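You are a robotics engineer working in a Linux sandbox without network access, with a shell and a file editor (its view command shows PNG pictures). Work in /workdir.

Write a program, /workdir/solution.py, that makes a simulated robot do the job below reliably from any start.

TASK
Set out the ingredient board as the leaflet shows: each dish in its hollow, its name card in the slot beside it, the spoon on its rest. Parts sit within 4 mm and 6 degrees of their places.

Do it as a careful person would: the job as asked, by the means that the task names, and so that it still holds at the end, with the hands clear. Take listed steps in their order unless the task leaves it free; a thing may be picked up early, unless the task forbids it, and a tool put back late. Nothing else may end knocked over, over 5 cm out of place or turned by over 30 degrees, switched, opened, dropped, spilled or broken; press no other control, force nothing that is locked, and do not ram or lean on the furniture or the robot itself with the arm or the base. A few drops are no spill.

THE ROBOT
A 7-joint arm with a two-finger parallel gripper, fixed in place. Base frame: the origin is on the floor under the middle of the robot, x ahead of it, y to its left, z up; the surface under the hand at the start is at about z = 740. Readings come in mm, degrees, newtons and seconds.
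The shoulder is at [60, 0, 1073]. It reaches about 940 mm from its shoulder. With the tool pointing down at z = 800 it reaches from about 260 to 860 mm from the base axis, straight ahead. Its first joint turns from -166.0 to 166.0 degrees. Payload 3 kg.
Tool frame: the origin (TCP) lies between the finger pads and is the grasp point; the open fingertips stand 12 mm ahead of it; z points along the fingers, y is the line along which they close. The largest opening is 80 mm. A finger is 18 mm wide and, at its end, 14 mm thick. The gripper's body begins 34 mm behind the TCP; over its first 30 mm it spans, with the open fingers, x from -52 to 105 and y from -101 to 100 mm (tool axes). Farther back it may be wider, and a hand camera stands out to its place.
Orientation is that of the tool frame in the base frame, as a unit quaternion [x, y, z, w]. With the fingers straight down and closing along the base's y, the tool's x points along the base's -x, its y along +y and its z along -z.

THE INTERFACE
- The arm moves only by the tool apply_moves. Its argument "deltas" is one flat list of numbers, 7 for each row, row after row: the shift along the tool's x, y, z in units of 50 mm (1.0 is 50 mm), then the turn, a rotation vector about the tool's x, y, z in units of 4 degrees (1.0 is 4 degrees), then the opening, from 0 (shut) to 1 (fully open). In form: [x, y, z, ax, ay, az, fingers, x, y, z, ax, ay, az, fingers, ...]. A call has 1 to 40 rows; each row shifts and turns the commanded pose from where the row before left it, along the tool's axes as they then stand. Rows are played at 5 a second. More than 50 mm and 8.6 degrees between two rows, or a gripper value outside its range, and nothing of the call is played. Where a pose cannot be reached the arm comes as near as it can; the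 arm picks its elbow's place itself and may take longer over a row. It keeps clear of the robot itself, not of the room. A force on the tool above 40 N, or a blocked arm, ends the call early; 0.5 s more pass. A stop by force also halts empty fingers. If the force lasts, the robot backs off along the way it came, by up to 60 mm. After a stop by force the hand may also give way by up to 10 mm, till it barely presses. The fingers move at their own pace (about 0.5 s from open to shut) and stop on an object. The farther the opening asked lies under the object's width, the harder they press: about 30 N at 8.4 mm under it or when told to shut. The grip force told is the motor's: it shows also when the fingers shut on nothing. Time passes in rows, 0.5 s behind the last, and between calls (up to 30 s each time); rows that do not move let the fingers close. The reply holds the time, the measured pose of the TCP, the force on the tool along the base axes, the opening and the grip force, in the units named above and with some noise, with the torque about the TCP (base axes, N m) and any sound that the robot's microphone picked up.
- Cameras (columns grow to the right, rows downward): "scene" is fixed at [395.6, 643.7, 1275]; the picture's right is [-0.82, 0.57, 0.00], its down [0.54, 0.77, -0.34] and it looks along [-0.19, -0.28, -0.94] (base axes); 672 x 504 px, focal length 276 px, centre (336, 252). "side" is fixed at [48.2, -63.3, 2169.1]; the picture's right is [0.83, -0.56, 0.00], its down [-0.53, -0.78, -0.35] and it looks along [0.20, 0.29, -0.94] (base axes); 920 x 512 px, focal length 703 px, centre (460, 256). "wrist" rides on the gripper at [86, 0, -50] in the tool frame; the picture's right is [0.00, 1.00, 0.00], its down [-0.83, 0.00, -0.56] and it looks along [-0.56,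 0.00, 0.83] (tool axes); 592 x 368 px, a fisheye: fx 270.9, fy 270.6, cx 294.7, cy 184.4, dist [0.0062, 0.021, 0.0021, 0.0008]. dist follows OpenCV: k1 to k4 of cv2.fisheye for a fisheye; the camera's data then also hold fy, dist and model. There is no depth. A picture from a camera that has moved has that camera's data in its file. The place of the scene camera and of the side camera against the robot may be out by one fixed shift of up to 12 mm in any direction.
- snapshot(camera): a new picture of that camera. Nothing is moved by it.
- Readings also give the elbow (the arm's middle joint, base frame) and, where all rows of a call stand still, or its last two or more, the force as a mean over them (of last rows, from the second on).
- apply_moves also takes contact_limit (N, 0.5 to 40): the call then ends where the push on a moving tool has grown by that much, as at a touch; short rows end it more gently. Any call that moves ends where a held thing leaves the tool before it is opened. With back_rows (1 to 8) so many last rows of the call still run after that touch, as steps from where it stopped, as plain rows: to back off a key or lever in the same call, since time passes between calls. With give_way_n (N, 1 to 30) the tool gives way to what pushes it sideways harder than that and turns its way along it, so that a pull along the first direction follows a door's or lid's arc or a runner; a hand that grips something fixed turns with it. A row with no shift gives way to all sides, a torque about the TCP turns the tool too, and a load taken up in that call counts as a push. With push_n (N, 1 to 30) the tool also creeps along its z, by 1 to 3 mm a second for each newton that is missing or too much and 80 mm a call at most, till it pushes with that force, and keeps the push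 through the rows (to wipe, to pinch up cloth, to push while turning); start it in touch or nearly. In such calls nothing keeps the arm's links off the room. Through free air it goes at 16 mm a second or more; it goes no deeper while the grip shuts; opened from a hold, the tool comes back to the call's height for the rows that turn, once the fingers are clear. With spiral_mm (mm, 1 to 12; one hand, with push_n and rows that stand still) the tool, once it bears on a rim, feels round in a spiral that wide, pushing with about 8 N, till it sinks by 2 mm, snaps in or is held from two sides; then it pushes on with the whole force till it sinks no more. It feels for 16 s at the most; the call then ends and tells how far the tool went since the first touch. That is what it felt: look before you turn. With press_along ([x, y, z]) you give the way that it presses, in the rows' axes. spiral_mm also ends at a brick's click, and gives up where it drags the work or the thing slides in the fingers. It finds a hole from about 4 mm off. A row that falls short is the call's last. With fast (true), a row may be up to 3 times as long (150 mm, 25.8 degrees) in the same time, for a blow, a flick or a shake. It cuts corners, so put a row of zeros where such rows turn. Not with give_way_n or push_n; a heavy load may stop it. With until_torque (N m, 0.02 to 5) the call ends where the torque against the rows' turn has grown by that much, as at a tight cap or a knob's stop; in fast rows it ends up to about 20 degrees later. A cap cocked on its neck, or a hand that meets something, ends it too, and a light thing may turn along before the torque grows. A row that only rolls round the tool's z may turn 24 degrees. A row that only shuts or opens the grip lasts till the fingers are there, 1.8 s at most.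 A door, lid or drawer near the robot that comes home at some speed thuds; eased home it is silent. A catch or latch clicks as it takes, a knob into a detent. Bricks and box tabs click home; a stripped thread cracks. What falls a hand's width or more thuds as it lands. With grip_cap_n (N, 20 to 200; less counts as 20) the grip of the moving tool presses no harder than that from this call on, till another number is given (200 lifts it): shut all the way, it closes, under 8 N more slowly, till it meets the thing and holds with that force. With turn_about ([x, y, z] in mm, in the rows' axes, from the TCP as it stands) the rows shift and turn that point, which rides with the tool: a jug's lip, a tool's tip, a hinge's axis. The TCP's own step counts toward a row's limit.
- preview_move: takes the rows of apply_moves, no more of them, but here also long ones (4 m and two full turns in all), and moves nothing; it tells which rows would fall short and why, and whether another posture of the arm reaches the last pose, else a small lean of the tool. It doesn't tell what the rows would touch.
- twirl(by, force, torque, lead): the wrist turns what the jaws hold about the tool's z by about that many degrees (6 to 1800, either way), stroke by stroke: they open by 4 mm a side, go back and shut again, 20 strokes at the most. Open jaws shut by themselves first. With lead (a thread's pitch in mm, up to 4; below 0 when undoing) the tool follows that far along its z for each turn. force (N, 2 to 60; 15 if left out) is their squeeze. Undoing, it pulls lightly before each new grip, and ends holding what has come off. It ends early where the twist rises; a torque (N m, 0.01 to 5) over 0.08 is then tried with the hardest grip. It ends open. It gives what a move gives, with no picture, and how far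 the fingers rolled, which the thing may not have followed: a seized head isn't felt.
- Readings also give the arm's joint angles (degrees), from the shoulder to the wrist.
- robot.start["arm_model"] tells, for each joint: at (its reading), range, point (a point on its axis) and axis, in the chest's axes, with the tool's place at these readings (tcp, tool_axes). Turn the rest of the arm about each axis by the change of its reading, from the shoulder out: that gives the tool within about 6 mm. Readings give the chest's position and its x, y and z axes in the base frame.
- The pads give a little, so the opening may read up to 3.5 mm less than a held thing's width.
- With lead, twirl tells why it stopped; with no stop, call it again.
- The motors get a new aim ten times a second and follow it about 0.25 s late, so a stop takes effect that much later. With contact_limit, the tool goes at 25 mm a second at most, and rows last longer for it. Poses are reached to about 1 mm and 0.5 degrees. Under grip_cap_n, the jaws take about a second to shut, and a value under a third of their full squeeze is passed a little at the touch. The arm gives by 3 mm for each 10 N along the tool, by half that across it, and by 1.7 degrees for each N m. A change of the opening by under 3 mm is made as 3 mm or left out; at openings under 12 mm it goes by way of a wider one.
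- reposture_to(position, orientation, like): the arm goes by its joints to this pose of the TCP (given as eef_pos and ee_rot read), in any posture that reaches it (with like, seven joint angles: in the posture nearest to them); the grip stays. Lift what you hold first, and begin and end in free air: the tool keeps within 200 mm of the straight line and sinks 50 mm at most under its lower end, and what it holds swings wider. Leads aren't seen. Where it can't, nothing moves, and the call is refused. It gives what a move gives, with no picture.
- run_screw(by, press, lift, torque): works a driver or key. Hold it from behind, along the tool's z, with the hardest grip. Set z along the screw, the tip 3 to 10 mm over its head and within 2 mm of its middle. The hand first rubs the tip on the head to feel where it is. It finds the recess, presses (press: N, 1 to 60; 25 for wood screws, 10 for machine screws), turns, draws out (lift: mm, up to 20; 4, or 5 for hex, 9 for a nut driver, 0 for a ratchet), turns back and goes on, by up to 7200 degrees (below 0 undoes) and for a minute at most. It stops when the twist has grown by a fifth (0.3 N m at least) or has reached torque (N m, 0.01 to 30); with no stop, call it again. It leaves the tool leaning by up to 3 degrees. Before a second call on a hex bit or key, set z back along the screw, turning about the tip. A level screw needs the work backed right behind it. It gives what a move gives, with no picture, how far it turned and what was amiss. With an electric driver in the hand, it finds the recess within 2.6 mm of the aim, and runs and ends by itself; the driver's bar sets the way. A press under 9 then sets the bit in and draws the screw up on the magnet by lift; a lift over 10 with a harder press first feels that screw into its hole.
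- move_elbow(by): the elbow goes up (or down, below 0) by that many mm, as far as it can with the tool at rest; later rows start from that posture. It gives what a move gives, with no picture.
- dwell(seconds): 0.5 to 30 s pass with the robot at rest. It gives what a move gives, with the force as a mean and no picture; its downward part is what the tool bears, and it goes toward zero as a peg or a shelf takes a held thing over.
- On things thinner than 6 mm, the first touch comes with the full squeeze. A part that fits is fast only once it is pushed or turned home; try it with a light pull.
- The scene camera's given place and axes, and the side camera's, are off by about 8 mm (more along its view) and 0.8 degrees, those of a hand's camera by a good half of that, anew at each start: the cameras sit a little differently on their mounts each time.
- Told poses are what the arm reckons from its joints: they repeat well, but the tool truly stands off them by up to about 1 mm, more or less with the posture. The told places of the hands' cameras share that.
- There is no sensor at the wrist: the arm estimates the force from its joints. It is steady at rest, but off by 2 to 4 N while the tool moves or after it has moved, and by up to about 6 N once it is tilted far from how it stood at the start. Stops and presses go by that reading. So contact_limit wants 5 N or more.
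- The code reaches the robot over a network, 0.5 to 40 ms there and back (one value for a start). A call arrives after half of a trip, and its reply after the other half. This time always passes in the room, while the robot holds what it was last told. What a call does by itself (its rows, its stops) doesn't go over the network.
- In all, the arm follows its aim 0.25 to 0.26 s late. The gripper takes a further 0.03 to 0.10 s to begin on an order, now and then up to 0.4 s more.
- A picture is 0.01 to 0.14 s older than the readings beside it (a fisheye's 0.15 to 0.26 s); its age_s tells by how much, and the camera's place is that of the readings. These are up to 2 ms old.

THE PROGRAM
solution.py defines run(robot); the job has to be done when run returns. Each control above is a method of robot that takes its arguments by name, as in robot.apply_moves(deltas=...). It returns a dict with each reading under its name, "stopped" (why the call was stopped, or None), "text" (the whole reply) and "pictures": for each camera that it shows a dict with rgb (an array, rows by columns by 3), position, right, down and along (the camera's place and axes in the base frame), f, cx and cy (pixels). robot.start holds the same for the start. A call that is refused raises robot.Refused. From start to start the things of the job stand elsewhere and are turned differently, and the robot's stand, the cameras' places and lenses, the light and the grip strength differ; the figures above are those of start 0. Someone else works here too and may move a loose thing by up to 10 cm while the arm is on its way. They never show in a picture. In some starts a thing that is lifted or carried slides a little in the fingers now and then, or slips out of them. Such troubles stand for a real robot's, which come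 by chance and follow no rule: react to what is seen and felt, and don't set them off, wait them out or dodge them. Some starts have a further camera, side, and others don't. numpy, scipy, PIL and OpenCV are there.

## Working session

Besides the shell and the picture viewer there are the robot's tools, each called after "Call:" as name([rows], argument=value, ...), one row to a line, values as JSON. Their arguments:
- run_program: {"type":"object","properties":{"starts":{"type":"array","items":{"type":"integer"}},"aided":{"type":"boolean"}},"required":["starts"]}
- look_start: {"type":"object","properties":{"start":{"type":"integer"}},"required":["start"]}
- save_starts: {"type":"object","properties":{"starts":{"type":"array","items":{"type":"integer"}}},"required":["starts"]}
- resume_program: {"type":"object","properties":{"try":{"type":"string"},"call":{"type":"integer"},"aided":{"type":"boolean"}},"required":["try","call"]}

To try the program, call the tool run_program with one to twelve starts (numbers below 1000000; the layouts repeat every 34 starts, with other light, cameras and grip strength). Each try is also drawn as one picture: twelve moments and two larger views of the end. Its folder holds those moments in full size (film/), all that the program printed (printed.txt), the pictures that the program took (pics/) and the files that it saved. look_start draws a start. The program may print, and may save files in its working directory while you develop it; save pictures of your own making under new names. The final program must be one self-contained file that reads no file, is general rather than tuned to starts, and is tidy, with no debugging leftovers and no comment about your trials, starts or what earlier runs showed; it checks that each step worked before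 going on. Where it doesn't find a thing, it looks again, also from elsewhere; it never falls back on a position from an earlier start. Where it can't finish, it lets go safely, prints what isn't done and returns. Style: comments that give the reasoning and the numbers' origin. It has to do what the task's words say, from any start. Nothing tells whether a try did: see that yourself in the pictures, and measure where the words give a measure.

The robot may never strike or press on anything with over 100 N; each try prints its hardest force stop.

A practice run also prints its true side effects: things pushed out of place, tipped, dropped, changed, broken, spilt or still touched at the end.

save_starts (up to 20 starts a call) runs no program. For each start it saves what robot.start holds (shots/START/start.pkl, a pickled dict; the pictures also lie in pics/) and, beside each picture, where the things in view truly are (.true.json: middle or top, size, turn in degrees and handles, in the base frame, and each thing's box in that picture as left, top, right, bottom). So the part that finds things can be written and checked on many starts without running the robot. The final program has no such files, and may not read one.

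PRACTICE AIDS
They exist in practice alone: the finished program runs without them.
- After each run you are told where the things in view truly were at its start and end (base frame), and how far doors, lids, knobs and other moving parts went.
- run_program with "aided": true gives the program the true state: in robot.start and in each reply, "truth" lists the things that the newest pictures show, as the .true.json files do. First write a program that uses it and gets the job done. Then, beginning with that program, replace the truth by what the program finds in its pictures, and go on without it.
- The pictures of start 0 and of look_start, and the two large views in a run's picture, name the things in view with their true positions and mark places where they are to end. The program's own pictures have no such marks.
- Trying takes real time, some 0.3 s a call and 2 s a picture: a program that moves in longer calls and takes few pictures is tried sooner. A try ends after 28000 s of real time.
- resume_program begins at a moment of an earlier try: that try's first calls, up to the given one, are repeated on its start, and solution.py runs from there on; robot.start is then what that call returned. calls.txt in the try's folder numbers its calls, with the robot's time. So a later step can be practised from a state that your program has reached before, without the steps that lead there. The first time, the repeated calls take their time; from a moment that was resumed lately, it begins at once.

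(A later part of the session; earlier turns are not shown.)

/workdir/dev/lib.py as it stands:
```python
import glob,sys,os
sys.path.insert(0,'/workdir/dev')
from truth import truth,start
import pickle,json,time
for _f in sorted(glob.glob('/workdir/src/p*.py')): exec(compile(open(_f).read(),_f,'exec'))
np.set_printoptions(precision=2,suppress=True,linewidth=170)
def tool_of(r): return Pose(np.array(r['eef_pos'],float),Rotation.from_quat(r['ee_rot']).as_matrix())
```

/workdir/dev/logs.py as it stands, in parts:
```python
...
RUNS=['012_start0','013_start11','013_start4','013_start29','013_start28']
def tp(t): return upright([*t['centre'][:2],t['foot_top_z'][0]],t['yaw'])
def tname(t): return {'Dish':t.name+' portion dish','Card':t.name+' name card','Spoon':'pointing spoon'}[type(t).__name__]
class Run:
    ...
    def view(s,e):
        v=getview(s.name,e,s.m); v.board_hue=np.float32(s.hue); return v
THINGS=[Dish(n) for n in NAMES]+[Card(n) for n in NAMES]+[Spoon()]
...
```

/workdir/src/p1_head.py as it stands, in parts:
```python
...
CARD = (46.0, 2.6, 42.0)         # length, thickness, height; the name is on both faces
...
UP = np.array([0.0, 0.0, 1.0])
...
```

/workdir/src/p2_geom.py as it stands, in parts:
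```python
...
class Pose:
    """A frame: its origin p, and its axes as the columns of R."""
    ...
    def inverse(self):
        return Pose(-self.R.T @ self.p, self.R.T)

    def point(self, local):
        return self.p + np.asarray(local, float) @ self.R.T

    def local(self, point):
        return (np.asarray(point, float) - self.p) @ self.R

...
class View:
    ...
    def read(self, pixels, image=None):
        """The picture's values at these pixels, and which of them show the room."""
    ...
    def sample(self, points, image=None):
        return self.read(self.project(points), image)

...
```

View /workdir/v/s.png

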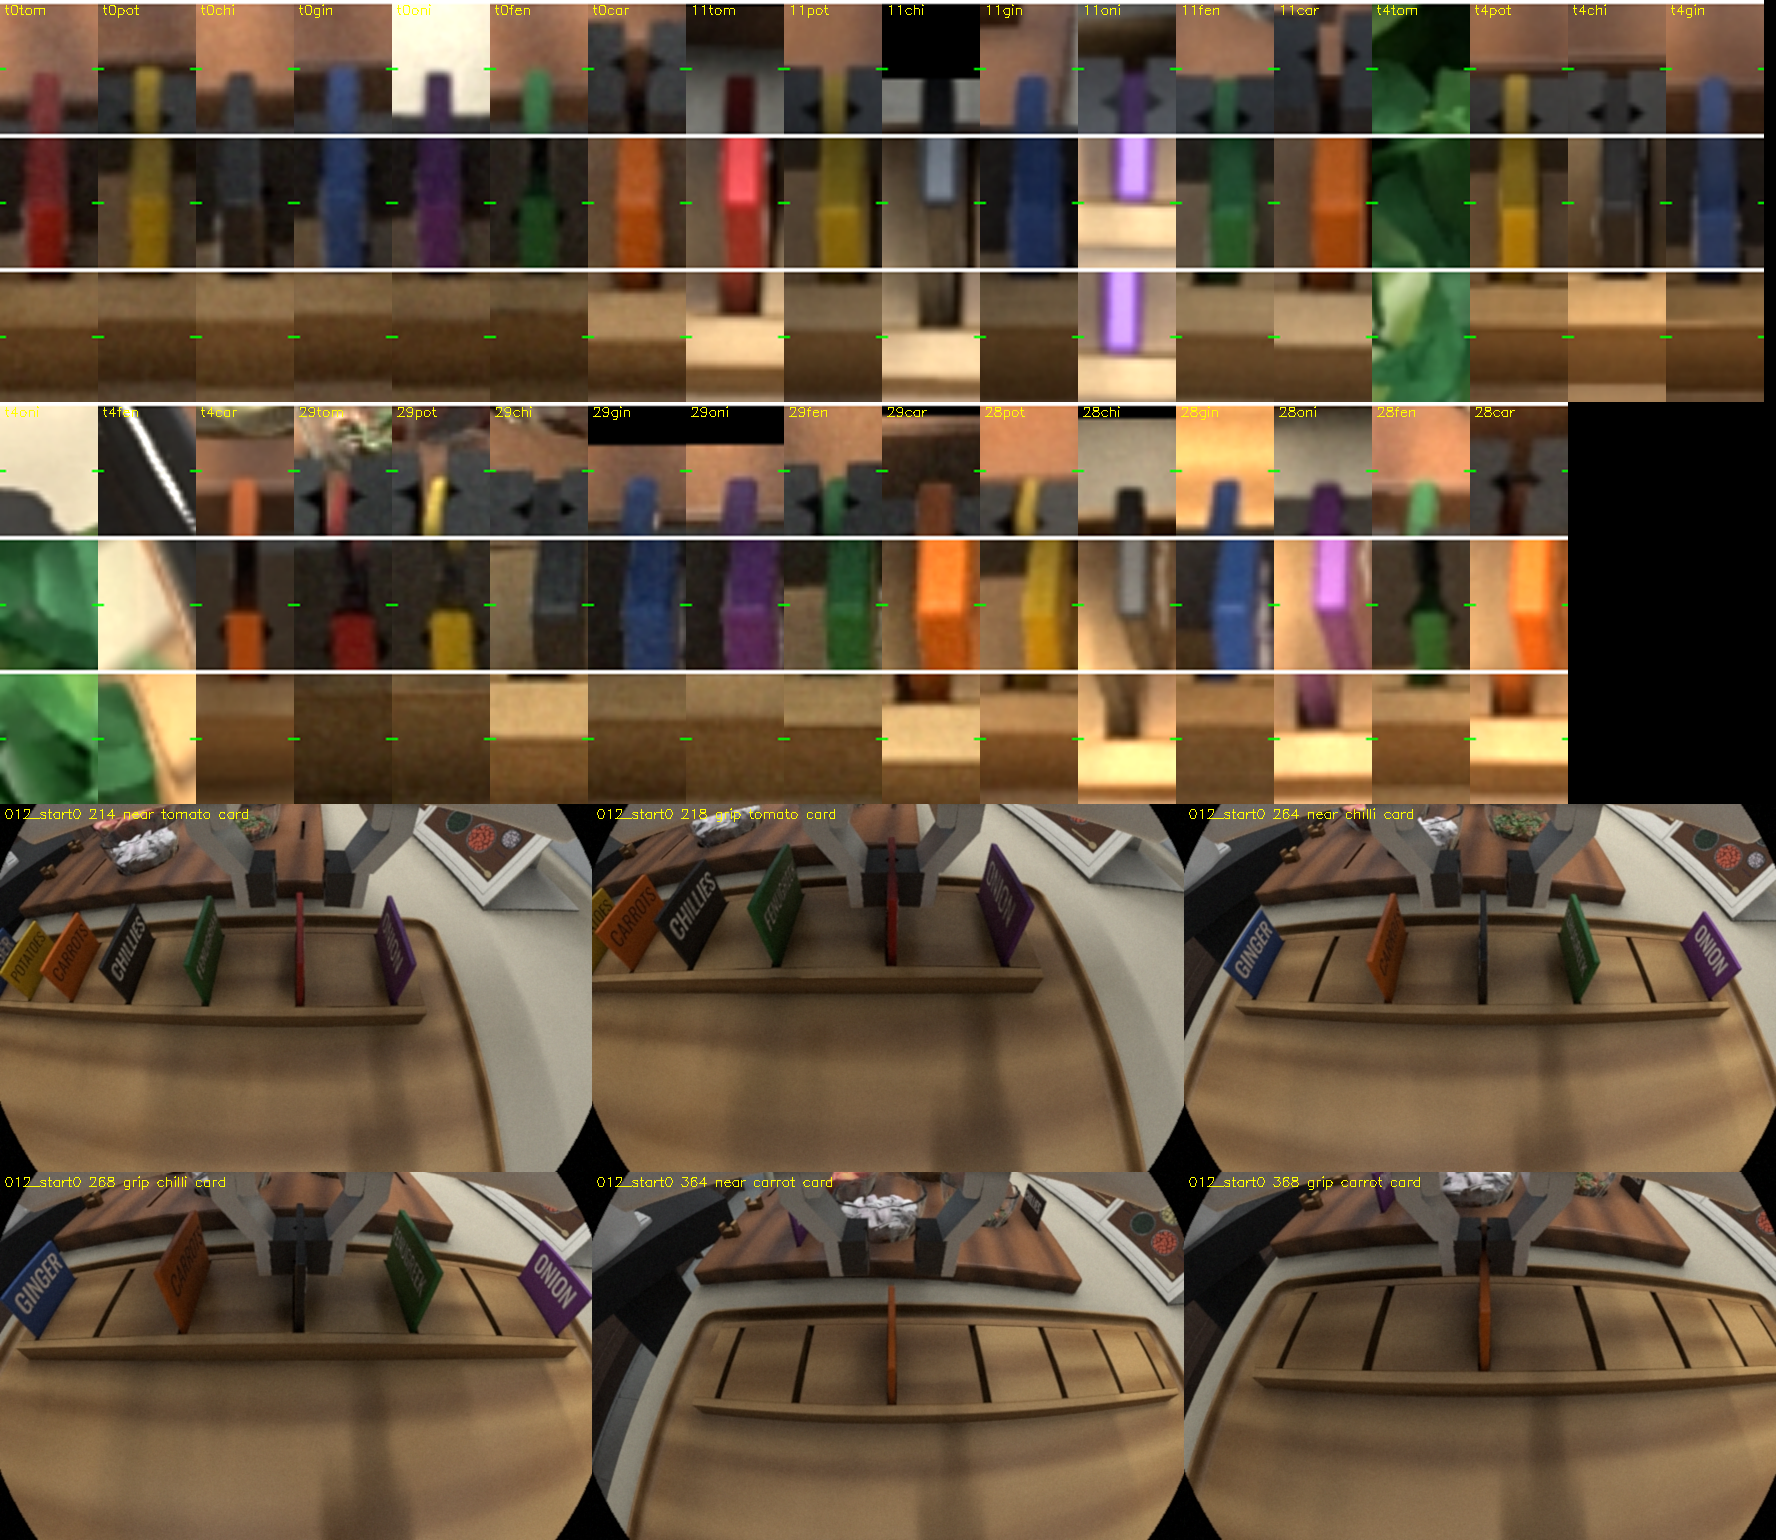

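```bash
cd /workdir/dev; cat > t22.py <<'E'
from logs import *
import collections
def end_shift(view,card,dbg=False):
    camera=card.local(view.pose.p); near=np.sign(camera[0])
    edge_seen=(abs(camera[0])-CARD[0]/2)*CARD[2]/(camera[2]-CARD[2])
    height=0.0 if edge_seen>7 else CARD[2]-0.5
    shifts=np.arange(-6.5,14,0.1)
    points=[[[near*(CARD[0]/2+s),y,height] for y in (-0.6,-0.2,0.2,0.6)] for s in shifts]
    profile=ndimage.gaussian_filter1d(view.sample(card.point(points),np.sqrt(view.rgb))[0].mean(1),2.5,axis=0)
    change=np.linalg.norm(profile[15:]-np.array([profile[max(0,k-30):k-14].mean(0) for k in range(15,len(shifts))]),axis=1)
    change=np.concatenate([np.zeros(15),change])
    first=np.argmax((change>0.6)&(shifts>-4))
    if first==0 or first+14>=len(shifts): return None,0,0
    inside=profile[max(0,first-20):first-8].mean(0)
    apart=np.linalg.norm(profile[first-10:first+14]-inside,axis=1)
    full=apart[16:22].max()
    return near*shifts[first-10+np.argmax(apart>full/2)],change[:max(first-12,1)].max(),full
if __name__=='__main__':
  rng=np.random.default_rng(0); A=[]
  for run in RUNS:
    R=Run(run); S=[]
    for t in THINGS[7:14]:
        G=[e for e in R.snaps if e['tag']=='near '+t.label]
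        if not G: continue
        P=tp(G[-1]['T'][tname(t)])
        g=[e for e in R.snaps if e['tag']=='grip '+t.label][-1]
        hold=P.inverse()@tool_of(g)
        for mode in ('lifted','above'):
            E=[e for e in R.snaps if e['tag']==mode+' '+t.label]
            if not E: continue
            e=E[-1]; q=e['T'][tname(t)]; v=R.view(e); guess=v.tool@hold.inverse()
            near=np.sign(guess.local(v.pose.p)[0])
            sh,noise,full=end_shift(v,guess)
            d0=guess.local(q['centre'])-21*UP; d0[0]*=near
            if sh is None or abs(sh*near-d0[0])>0.9 or full<1 or noise>0.4: print(run[3:],e['n'],e['tag'].ljust(22),d0[[0,2]],sh and round(sh*near,1),round(noise,2),round(full,2),guess.local(v.pose.p).round())
            if abs(d0[2])<1.5 and sh is not None: S.append([sh*near-d0[0],sh*near])
    S=np.array(S); print('   ==',len(S),np.median(S,0),S.std(0))
E
python t22.py
```

```text
_start0 221 lifted tomato card     [-0.07 -0.2 ] -1.0 0.59 5.19 [88. -0. 91.]
_start0 246 lifted potato card     [0.  0.1] -1.2 0.51 2.38 [88. -1. 96.]
_start0 249 above potato card      [-0.49 -0.5 ] -1.4 0.23 2.4 [88. -1. 96.]
_start0 274 above chilli card      [0.01 0.3 ] -0.9 0.52 4.92 [88. -1. 90.]
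_start0 296 lifted ginger card     [0.71 0.  ] -0.8 0.38 4.67 [88. -1. 92.]
_start0 299 above ginger card      [0.39 0.3 ] -0.5 0.44 3.73 [88. -1. 91.]
_start0 321 lifted onion card      [-0.  -0.5] -3.2 0.2 0.69 [87.  0. 91.]
_start0 346 lifted fenugreek card  [0.55 0.12] -0.3 0.49 4.72 [101.  -0.  96.]
_start0 374 above carrot card      [0.24 0.31] 0.1 0.42 3.98 [75. -1. 97.]
   == 14 [-0.87 -0.85] [0.69 0.77]
_start11 221 lifted chilli card     [-0.49 -0.6 ] -0.2 0.49 1.15 [ 47.  -2. 116.]
_start11 296 lifted onion card      [ 0.5 -0.5] -4.0 0.0 0.71 [ 19. -14. 130.]
_start11 364 lifted fenugreek card  [-0.01 -0.5 ] 0.2 0.49 2.89 [81. -3. 89.]
   == 13 [ 0.09 -0.3 ] [1.24 1.07]
_start4 374 above potato card      [ 0.45 -6.  ] 4.4 0.33 1.84 [90. -2. 99.]
   == 13 [0.11 0.4 ] [0.29 0.37]
_start29 281 above tomato card      [-0.15 -0.56] -0.2 0.43 2.06 [100.  -6.  68.]
_start29 256 above potato card      [-0.06  0.55] -0.9 0.43 1.98 [99. -6. 70.]
_start29 228 lifted chilli card     [-0.1  -0.32] -3.6 0.19 0.96 [68. -6. 78.]
_start29 231 above chilli card      [-0.46  0.33] -4.2 0.0 1.2 [68. -6. 78.]
_start29 331 above ginger card      [ 0.2 -0. ] -0.2 0.45 6.29 [81. -5. 78.]
_start29 303 lifted onion card      [-0.44 -0.5 ] -3.3 0.11 0.93 [81. -5. 77.]
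_start29 353 lifted carrot card     [-0.28 -0.1 ] -3.7 0.37 0.61 [59. -6. 91.]
_start29 356 above carrot card      [0.14 0.2 ] -3.0 0.4 0.47 [60. -6. 91.]
   == 14 [-0.38 -0.25] [1.61 1.7 ]
_start28 271 above potato card      [-0.01 -3.8 ] -2.3 0.18 0.71 [ 91. -10. 100.]
_start28 228 lifted chilli card     [ 0.28 -0.4 ] 0.1 0.55 5.02 [ 51.  -9. 131.]
_start28 231 above chilli card      [ 0.04 -0.5 ] -0.5 0.44 4.55 [ 50.  -9. 131.]
_start28 318 lifted ginger card     [ 0.04 -0.29] -0.9 0.3 2.83 [-90.   9.  94.]
_start28 321 above ginger card      [-0.32  0.4 ] -0.6 0.45 2.75 [-90.  10.  94.]
_start28 296 above onion card       [ 0.45 -0.34] -3.9 0.0 1.31 [ 52. -18. 120.]
_start28 368 lifted fenugreek card  [-0.35 -0.4 ] -2.1 0.38 0.71 [103.  -8. 100.]
_start28 371 above fenugreek card   [ 1.2  -2.74] 3.2 0.45 2.45 [104.  -9. 100.]
_start28 346 above carrot card      [0.23 0.34] -0.2 0.45 2.04 [ 67. -10. 116.]
   == 10 [-0.46 -0.35] [1.26 1.24]
```

```bash
cd /workdir/dev; cat > t22.py <<'E'
from logs import *
import collections
def end_shift(view,card,dbg=False):
    camera=card.local(view.pose.p); near=np.sign(camera[0]); half=near*CARD[0]/2
    away=abs(camera[0])-CARD[0]/2
    steps=np.arange(-7,16,0.1)
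    if away*CARD[2]/(camera[2]-CARD[2])>8:
        height=0.0; line=np.array([[half,0,-s*camera[2]/(away-min(s,away/2))] for s in steps])
    else:
        height=CARD[2]-0.5; line=np.array([[half+near*s,0,height] for s in steps])
    points=line[:,None]+[[0,y,0] for y in (-0.6,-0.2,0.2,0.6)]
    profile=ndimage.gaussian_filter1d(view.sample(card.point(points),np.sqrt(view.rgb))[0].mean(1),2.5,axis=0)
    change=np.array([np.linalg.norm(profile[k]-profile[k-30:k-14].mean(0)) if k>=30 else 0 for k in range(len(steps)-14)])
    first=np.argmax(change>0.7)
    if first==0: return None,0,0
    apart=np.linalg.norm(profile[first-10:first+14]-profile[first-20:first-8].mean(0),axis=1)
    full=apart[16:22].max()
    return near*steps[first-10+np.argmax(apart>full/2)],change[:max(first-12,1)].max(),full
if __name__=='__main__':
  rng=np.random.default_rng(0); A=[]
  for run in RUNS:
    R=Run(run); S=[]
    for t in THINGS[7:14]:
        G=[e for e in R.snaps if e['tag']=='near '+t.label]
        if not G: continue
        P=tp(G[-1]['T'][tname(t)])
        g=[e for e in R.snaps if e['tag']=='grip '+t.label][-1]
        inh=tool_of(g).inverse()@P
        y=inh.R[:,1]*[0,1,0]; y=np.sign(y); x=inh.R[:,0]*[1,0,1]; x/=np.linalg.norm(x)
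        hold=Pose(inh.p*[1,0,1],np.column_stack([x,y,np.cross(x,y)])).inverse()
        for mode in ('lifted','above'):
            E=[e for e in R.snaps if e['tag']==mode+' '+t.label]
            if not E: continue
            e=E[-1]; q=e['T'][tname(t)]; v=R.view(e); guess=v.tool@hold.inverse()
            near=np.sign(guess.local(v.pose.p)[0])
            sh,noise,full=end_shift(v,guess)
            d0=guess.local(q['centre'])-21*UP; d0[0]*=near
            if sh is None or abs(sh*near-d0[0])>1.1 or full<1.1 or noise>0.55: print(run[3:],e['n'],e['tag'].ljust(22),d0,sh and round(sh*near,1),round(noise,2),round(full,2),guess.local(v.pose.p).round())
            if abs(d0[2])<1.5 and sh is not None: S.append([sh*near-d0[0],sh*near,d0[1]])
    S=np.array(S); print('   ==',len(S),np.median(S,0),S.std(0),R.m)
E
python t22.py
```

```text
_start0 296 lifted ginger card     [ 0.71  0.62 -0.  ] -0.7 0.32 5.03 [88. -1. 92.]
   == 14 [-0.79 -0.7  -0.03] [0.32 0.44 0.33] [ 1.12  0.68 -4.53 -0.18  0.24  0.07]
   == 13 [ 0.1  -0.2   0.02] [0.27 0.24 0.25] [ 2.61  2.4   6.96 -0.07 -0.25  0.36]
_start4 374 above potato card      [ 0.45 -0.03 -6.01] 4.3 0.18 2.62 [90. -1. 99.]
   == 13 [ 0.12  0.4  -0.12] [0.3  0.35 0.2 ] [ 1.87  1.06 -7.28 -0.04  0.23 -0.12]
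_start29 278 lifted tomato card     [ 0.27 -0.13 -0.01] -5.0 0.0 0.38 [100.  -5.  69.]
   == 14 [ 0.17 -0.   -0.1 ] [1.46 1.33 0.33] [ 5.09 -0.51 10.77  0.24 -0.29  0.06]
_start28 271 above potato card      [-0.01  0.18 -3.8 ] 2.6 0.38 2.16 [ 91. -10. 100.]
_start28 371 above fenugreek card   [ 1.2  -0.66 -2.74] 3.3 0.4 2.49 [104.  -9. 100.]
   == 10 [-0.16 -0.05  0.11] [0.41 0.41 0.45] [ 9.21 -0.02 -8.44  0.29  0.08  0.28]
```

```bash
cd /workdir/dev; python - <<'E'
s=open('t22.py').read()
a=s.index("    profile=ndimage"); b=s.index("if __name__")
s=s[:a]+'''    profile=view.sample(card.point(points),np.sqrt(view.rgb))[0].mean(1)
    change=np.linalg.norm(ndimage.gaussian_filter1d(profile,5,axis=0,order=1),axis=1)*5*2.5
    peaks=np.flatnonzero((change>0.7)&(change==ndimage.maximum_filter1d(change,9))&(steps>-5))
    if not len(peaks): return None,0,0
    k=peaks[0]
    return near*steps[k],change[20:max(k-18,21)].max(),change[k]
'''+s[b:]
s=s.replace("full<1.1 or noise>0.55","full<1.1 or noise>0.45")
open('t22.py','w').write(s)
E
python t22.py
```

```text
_start0 246 lifted potato card     [-0.    0.31  0.1 ] -0.5 0.56 2.32 [88. -1. 96.]
_start0 296 lifted ginger card     [ 0.71  0.62 -0.  ] -0.8 0.32 4.39 [88. -1. 92.]
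   == 14 [-0.52 -0.6  -0.03] [0.35 0.45 0.33] [ 1.12  0.68 -4.53 -0.18  0.24  0.07]
_start11 224 above chilli card      [-0.25 -0.33 -0.1 ] 0.1 0.25 1.03 [ 47.  -3. 116.]
   == 13 [0.31 0.1  0.02] [0.19 0.31 0.25] [ 2.61  2.4   6.96 -0.07 -0.25  0.36]
_start4 321 lifted tomato card     [ 0.56 -0.28 -0.  ] 1.3 0.71 5.61 [85. -2. 77.]
_start4 374 above potato card      [ 0.45 -0.03 -6.01] 5.7 1.52 6.67 [90. -1. 99.]
_start4 249 above carrot card      [0.27 0.1  0.05] 0.5 0.46 1.7 [103.  -2.  98.]
   == 13 [ 0.16  0.5  -0.12] [0.29 0.38 0.2 ] [ 1.87  1.06 -7.28 -0.04  0.23 -0.12]
_start29 278 lifted tomato card     [ 0.27 -0.13 -0.01] 0.1 0.61 2.08 [100.  -5.  69.]
_start29 281 above tomato card      [-0.15 -0.14 -0.56] 0.5 0.46 2.59 [100.  -5.  68.]
_start29 253 lifted potato card     [0.15 0.08 0.06] 1.4 1.29 3.8 [99. -5. 69.]
_start29 381 above fenugreek card   [-0.56 -0.27 -0.  ] -0.0 0.47 1.47 [80. -5. 83.]
   == 14 [ 0.24 -0.   -0.1 ] [0.49 0.47 0.33] [ 5.09 -0.51 10.77  0.24 -0.29  0.06]
_start28 271 above potato card      [-0.01  0.18 -3.8 ] 3.1 0.38 2.33 [ 91. -10. 100.]
_start28 231 above chilli card      [ 0.03  0.56 -0.5 ] -0.3 0.48 3.31 [ 50.  -9. 131.]
_start28 321 above ginger card      [-0.33 -0.64  0.4 ] -0.2 0.55 2.99 [-90.   9.  94.]
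_start28 371 above fenugreek card   [ 1.2  -0.66 -2.74] 3.6 0.3 2.1 [104.  -9. 100.]
   == 10 [0.12 0.1  0.11] [0.42 0.42 0.45] [ 9.21 -0.02 -8.44  0.29  0.08  0.28]
```

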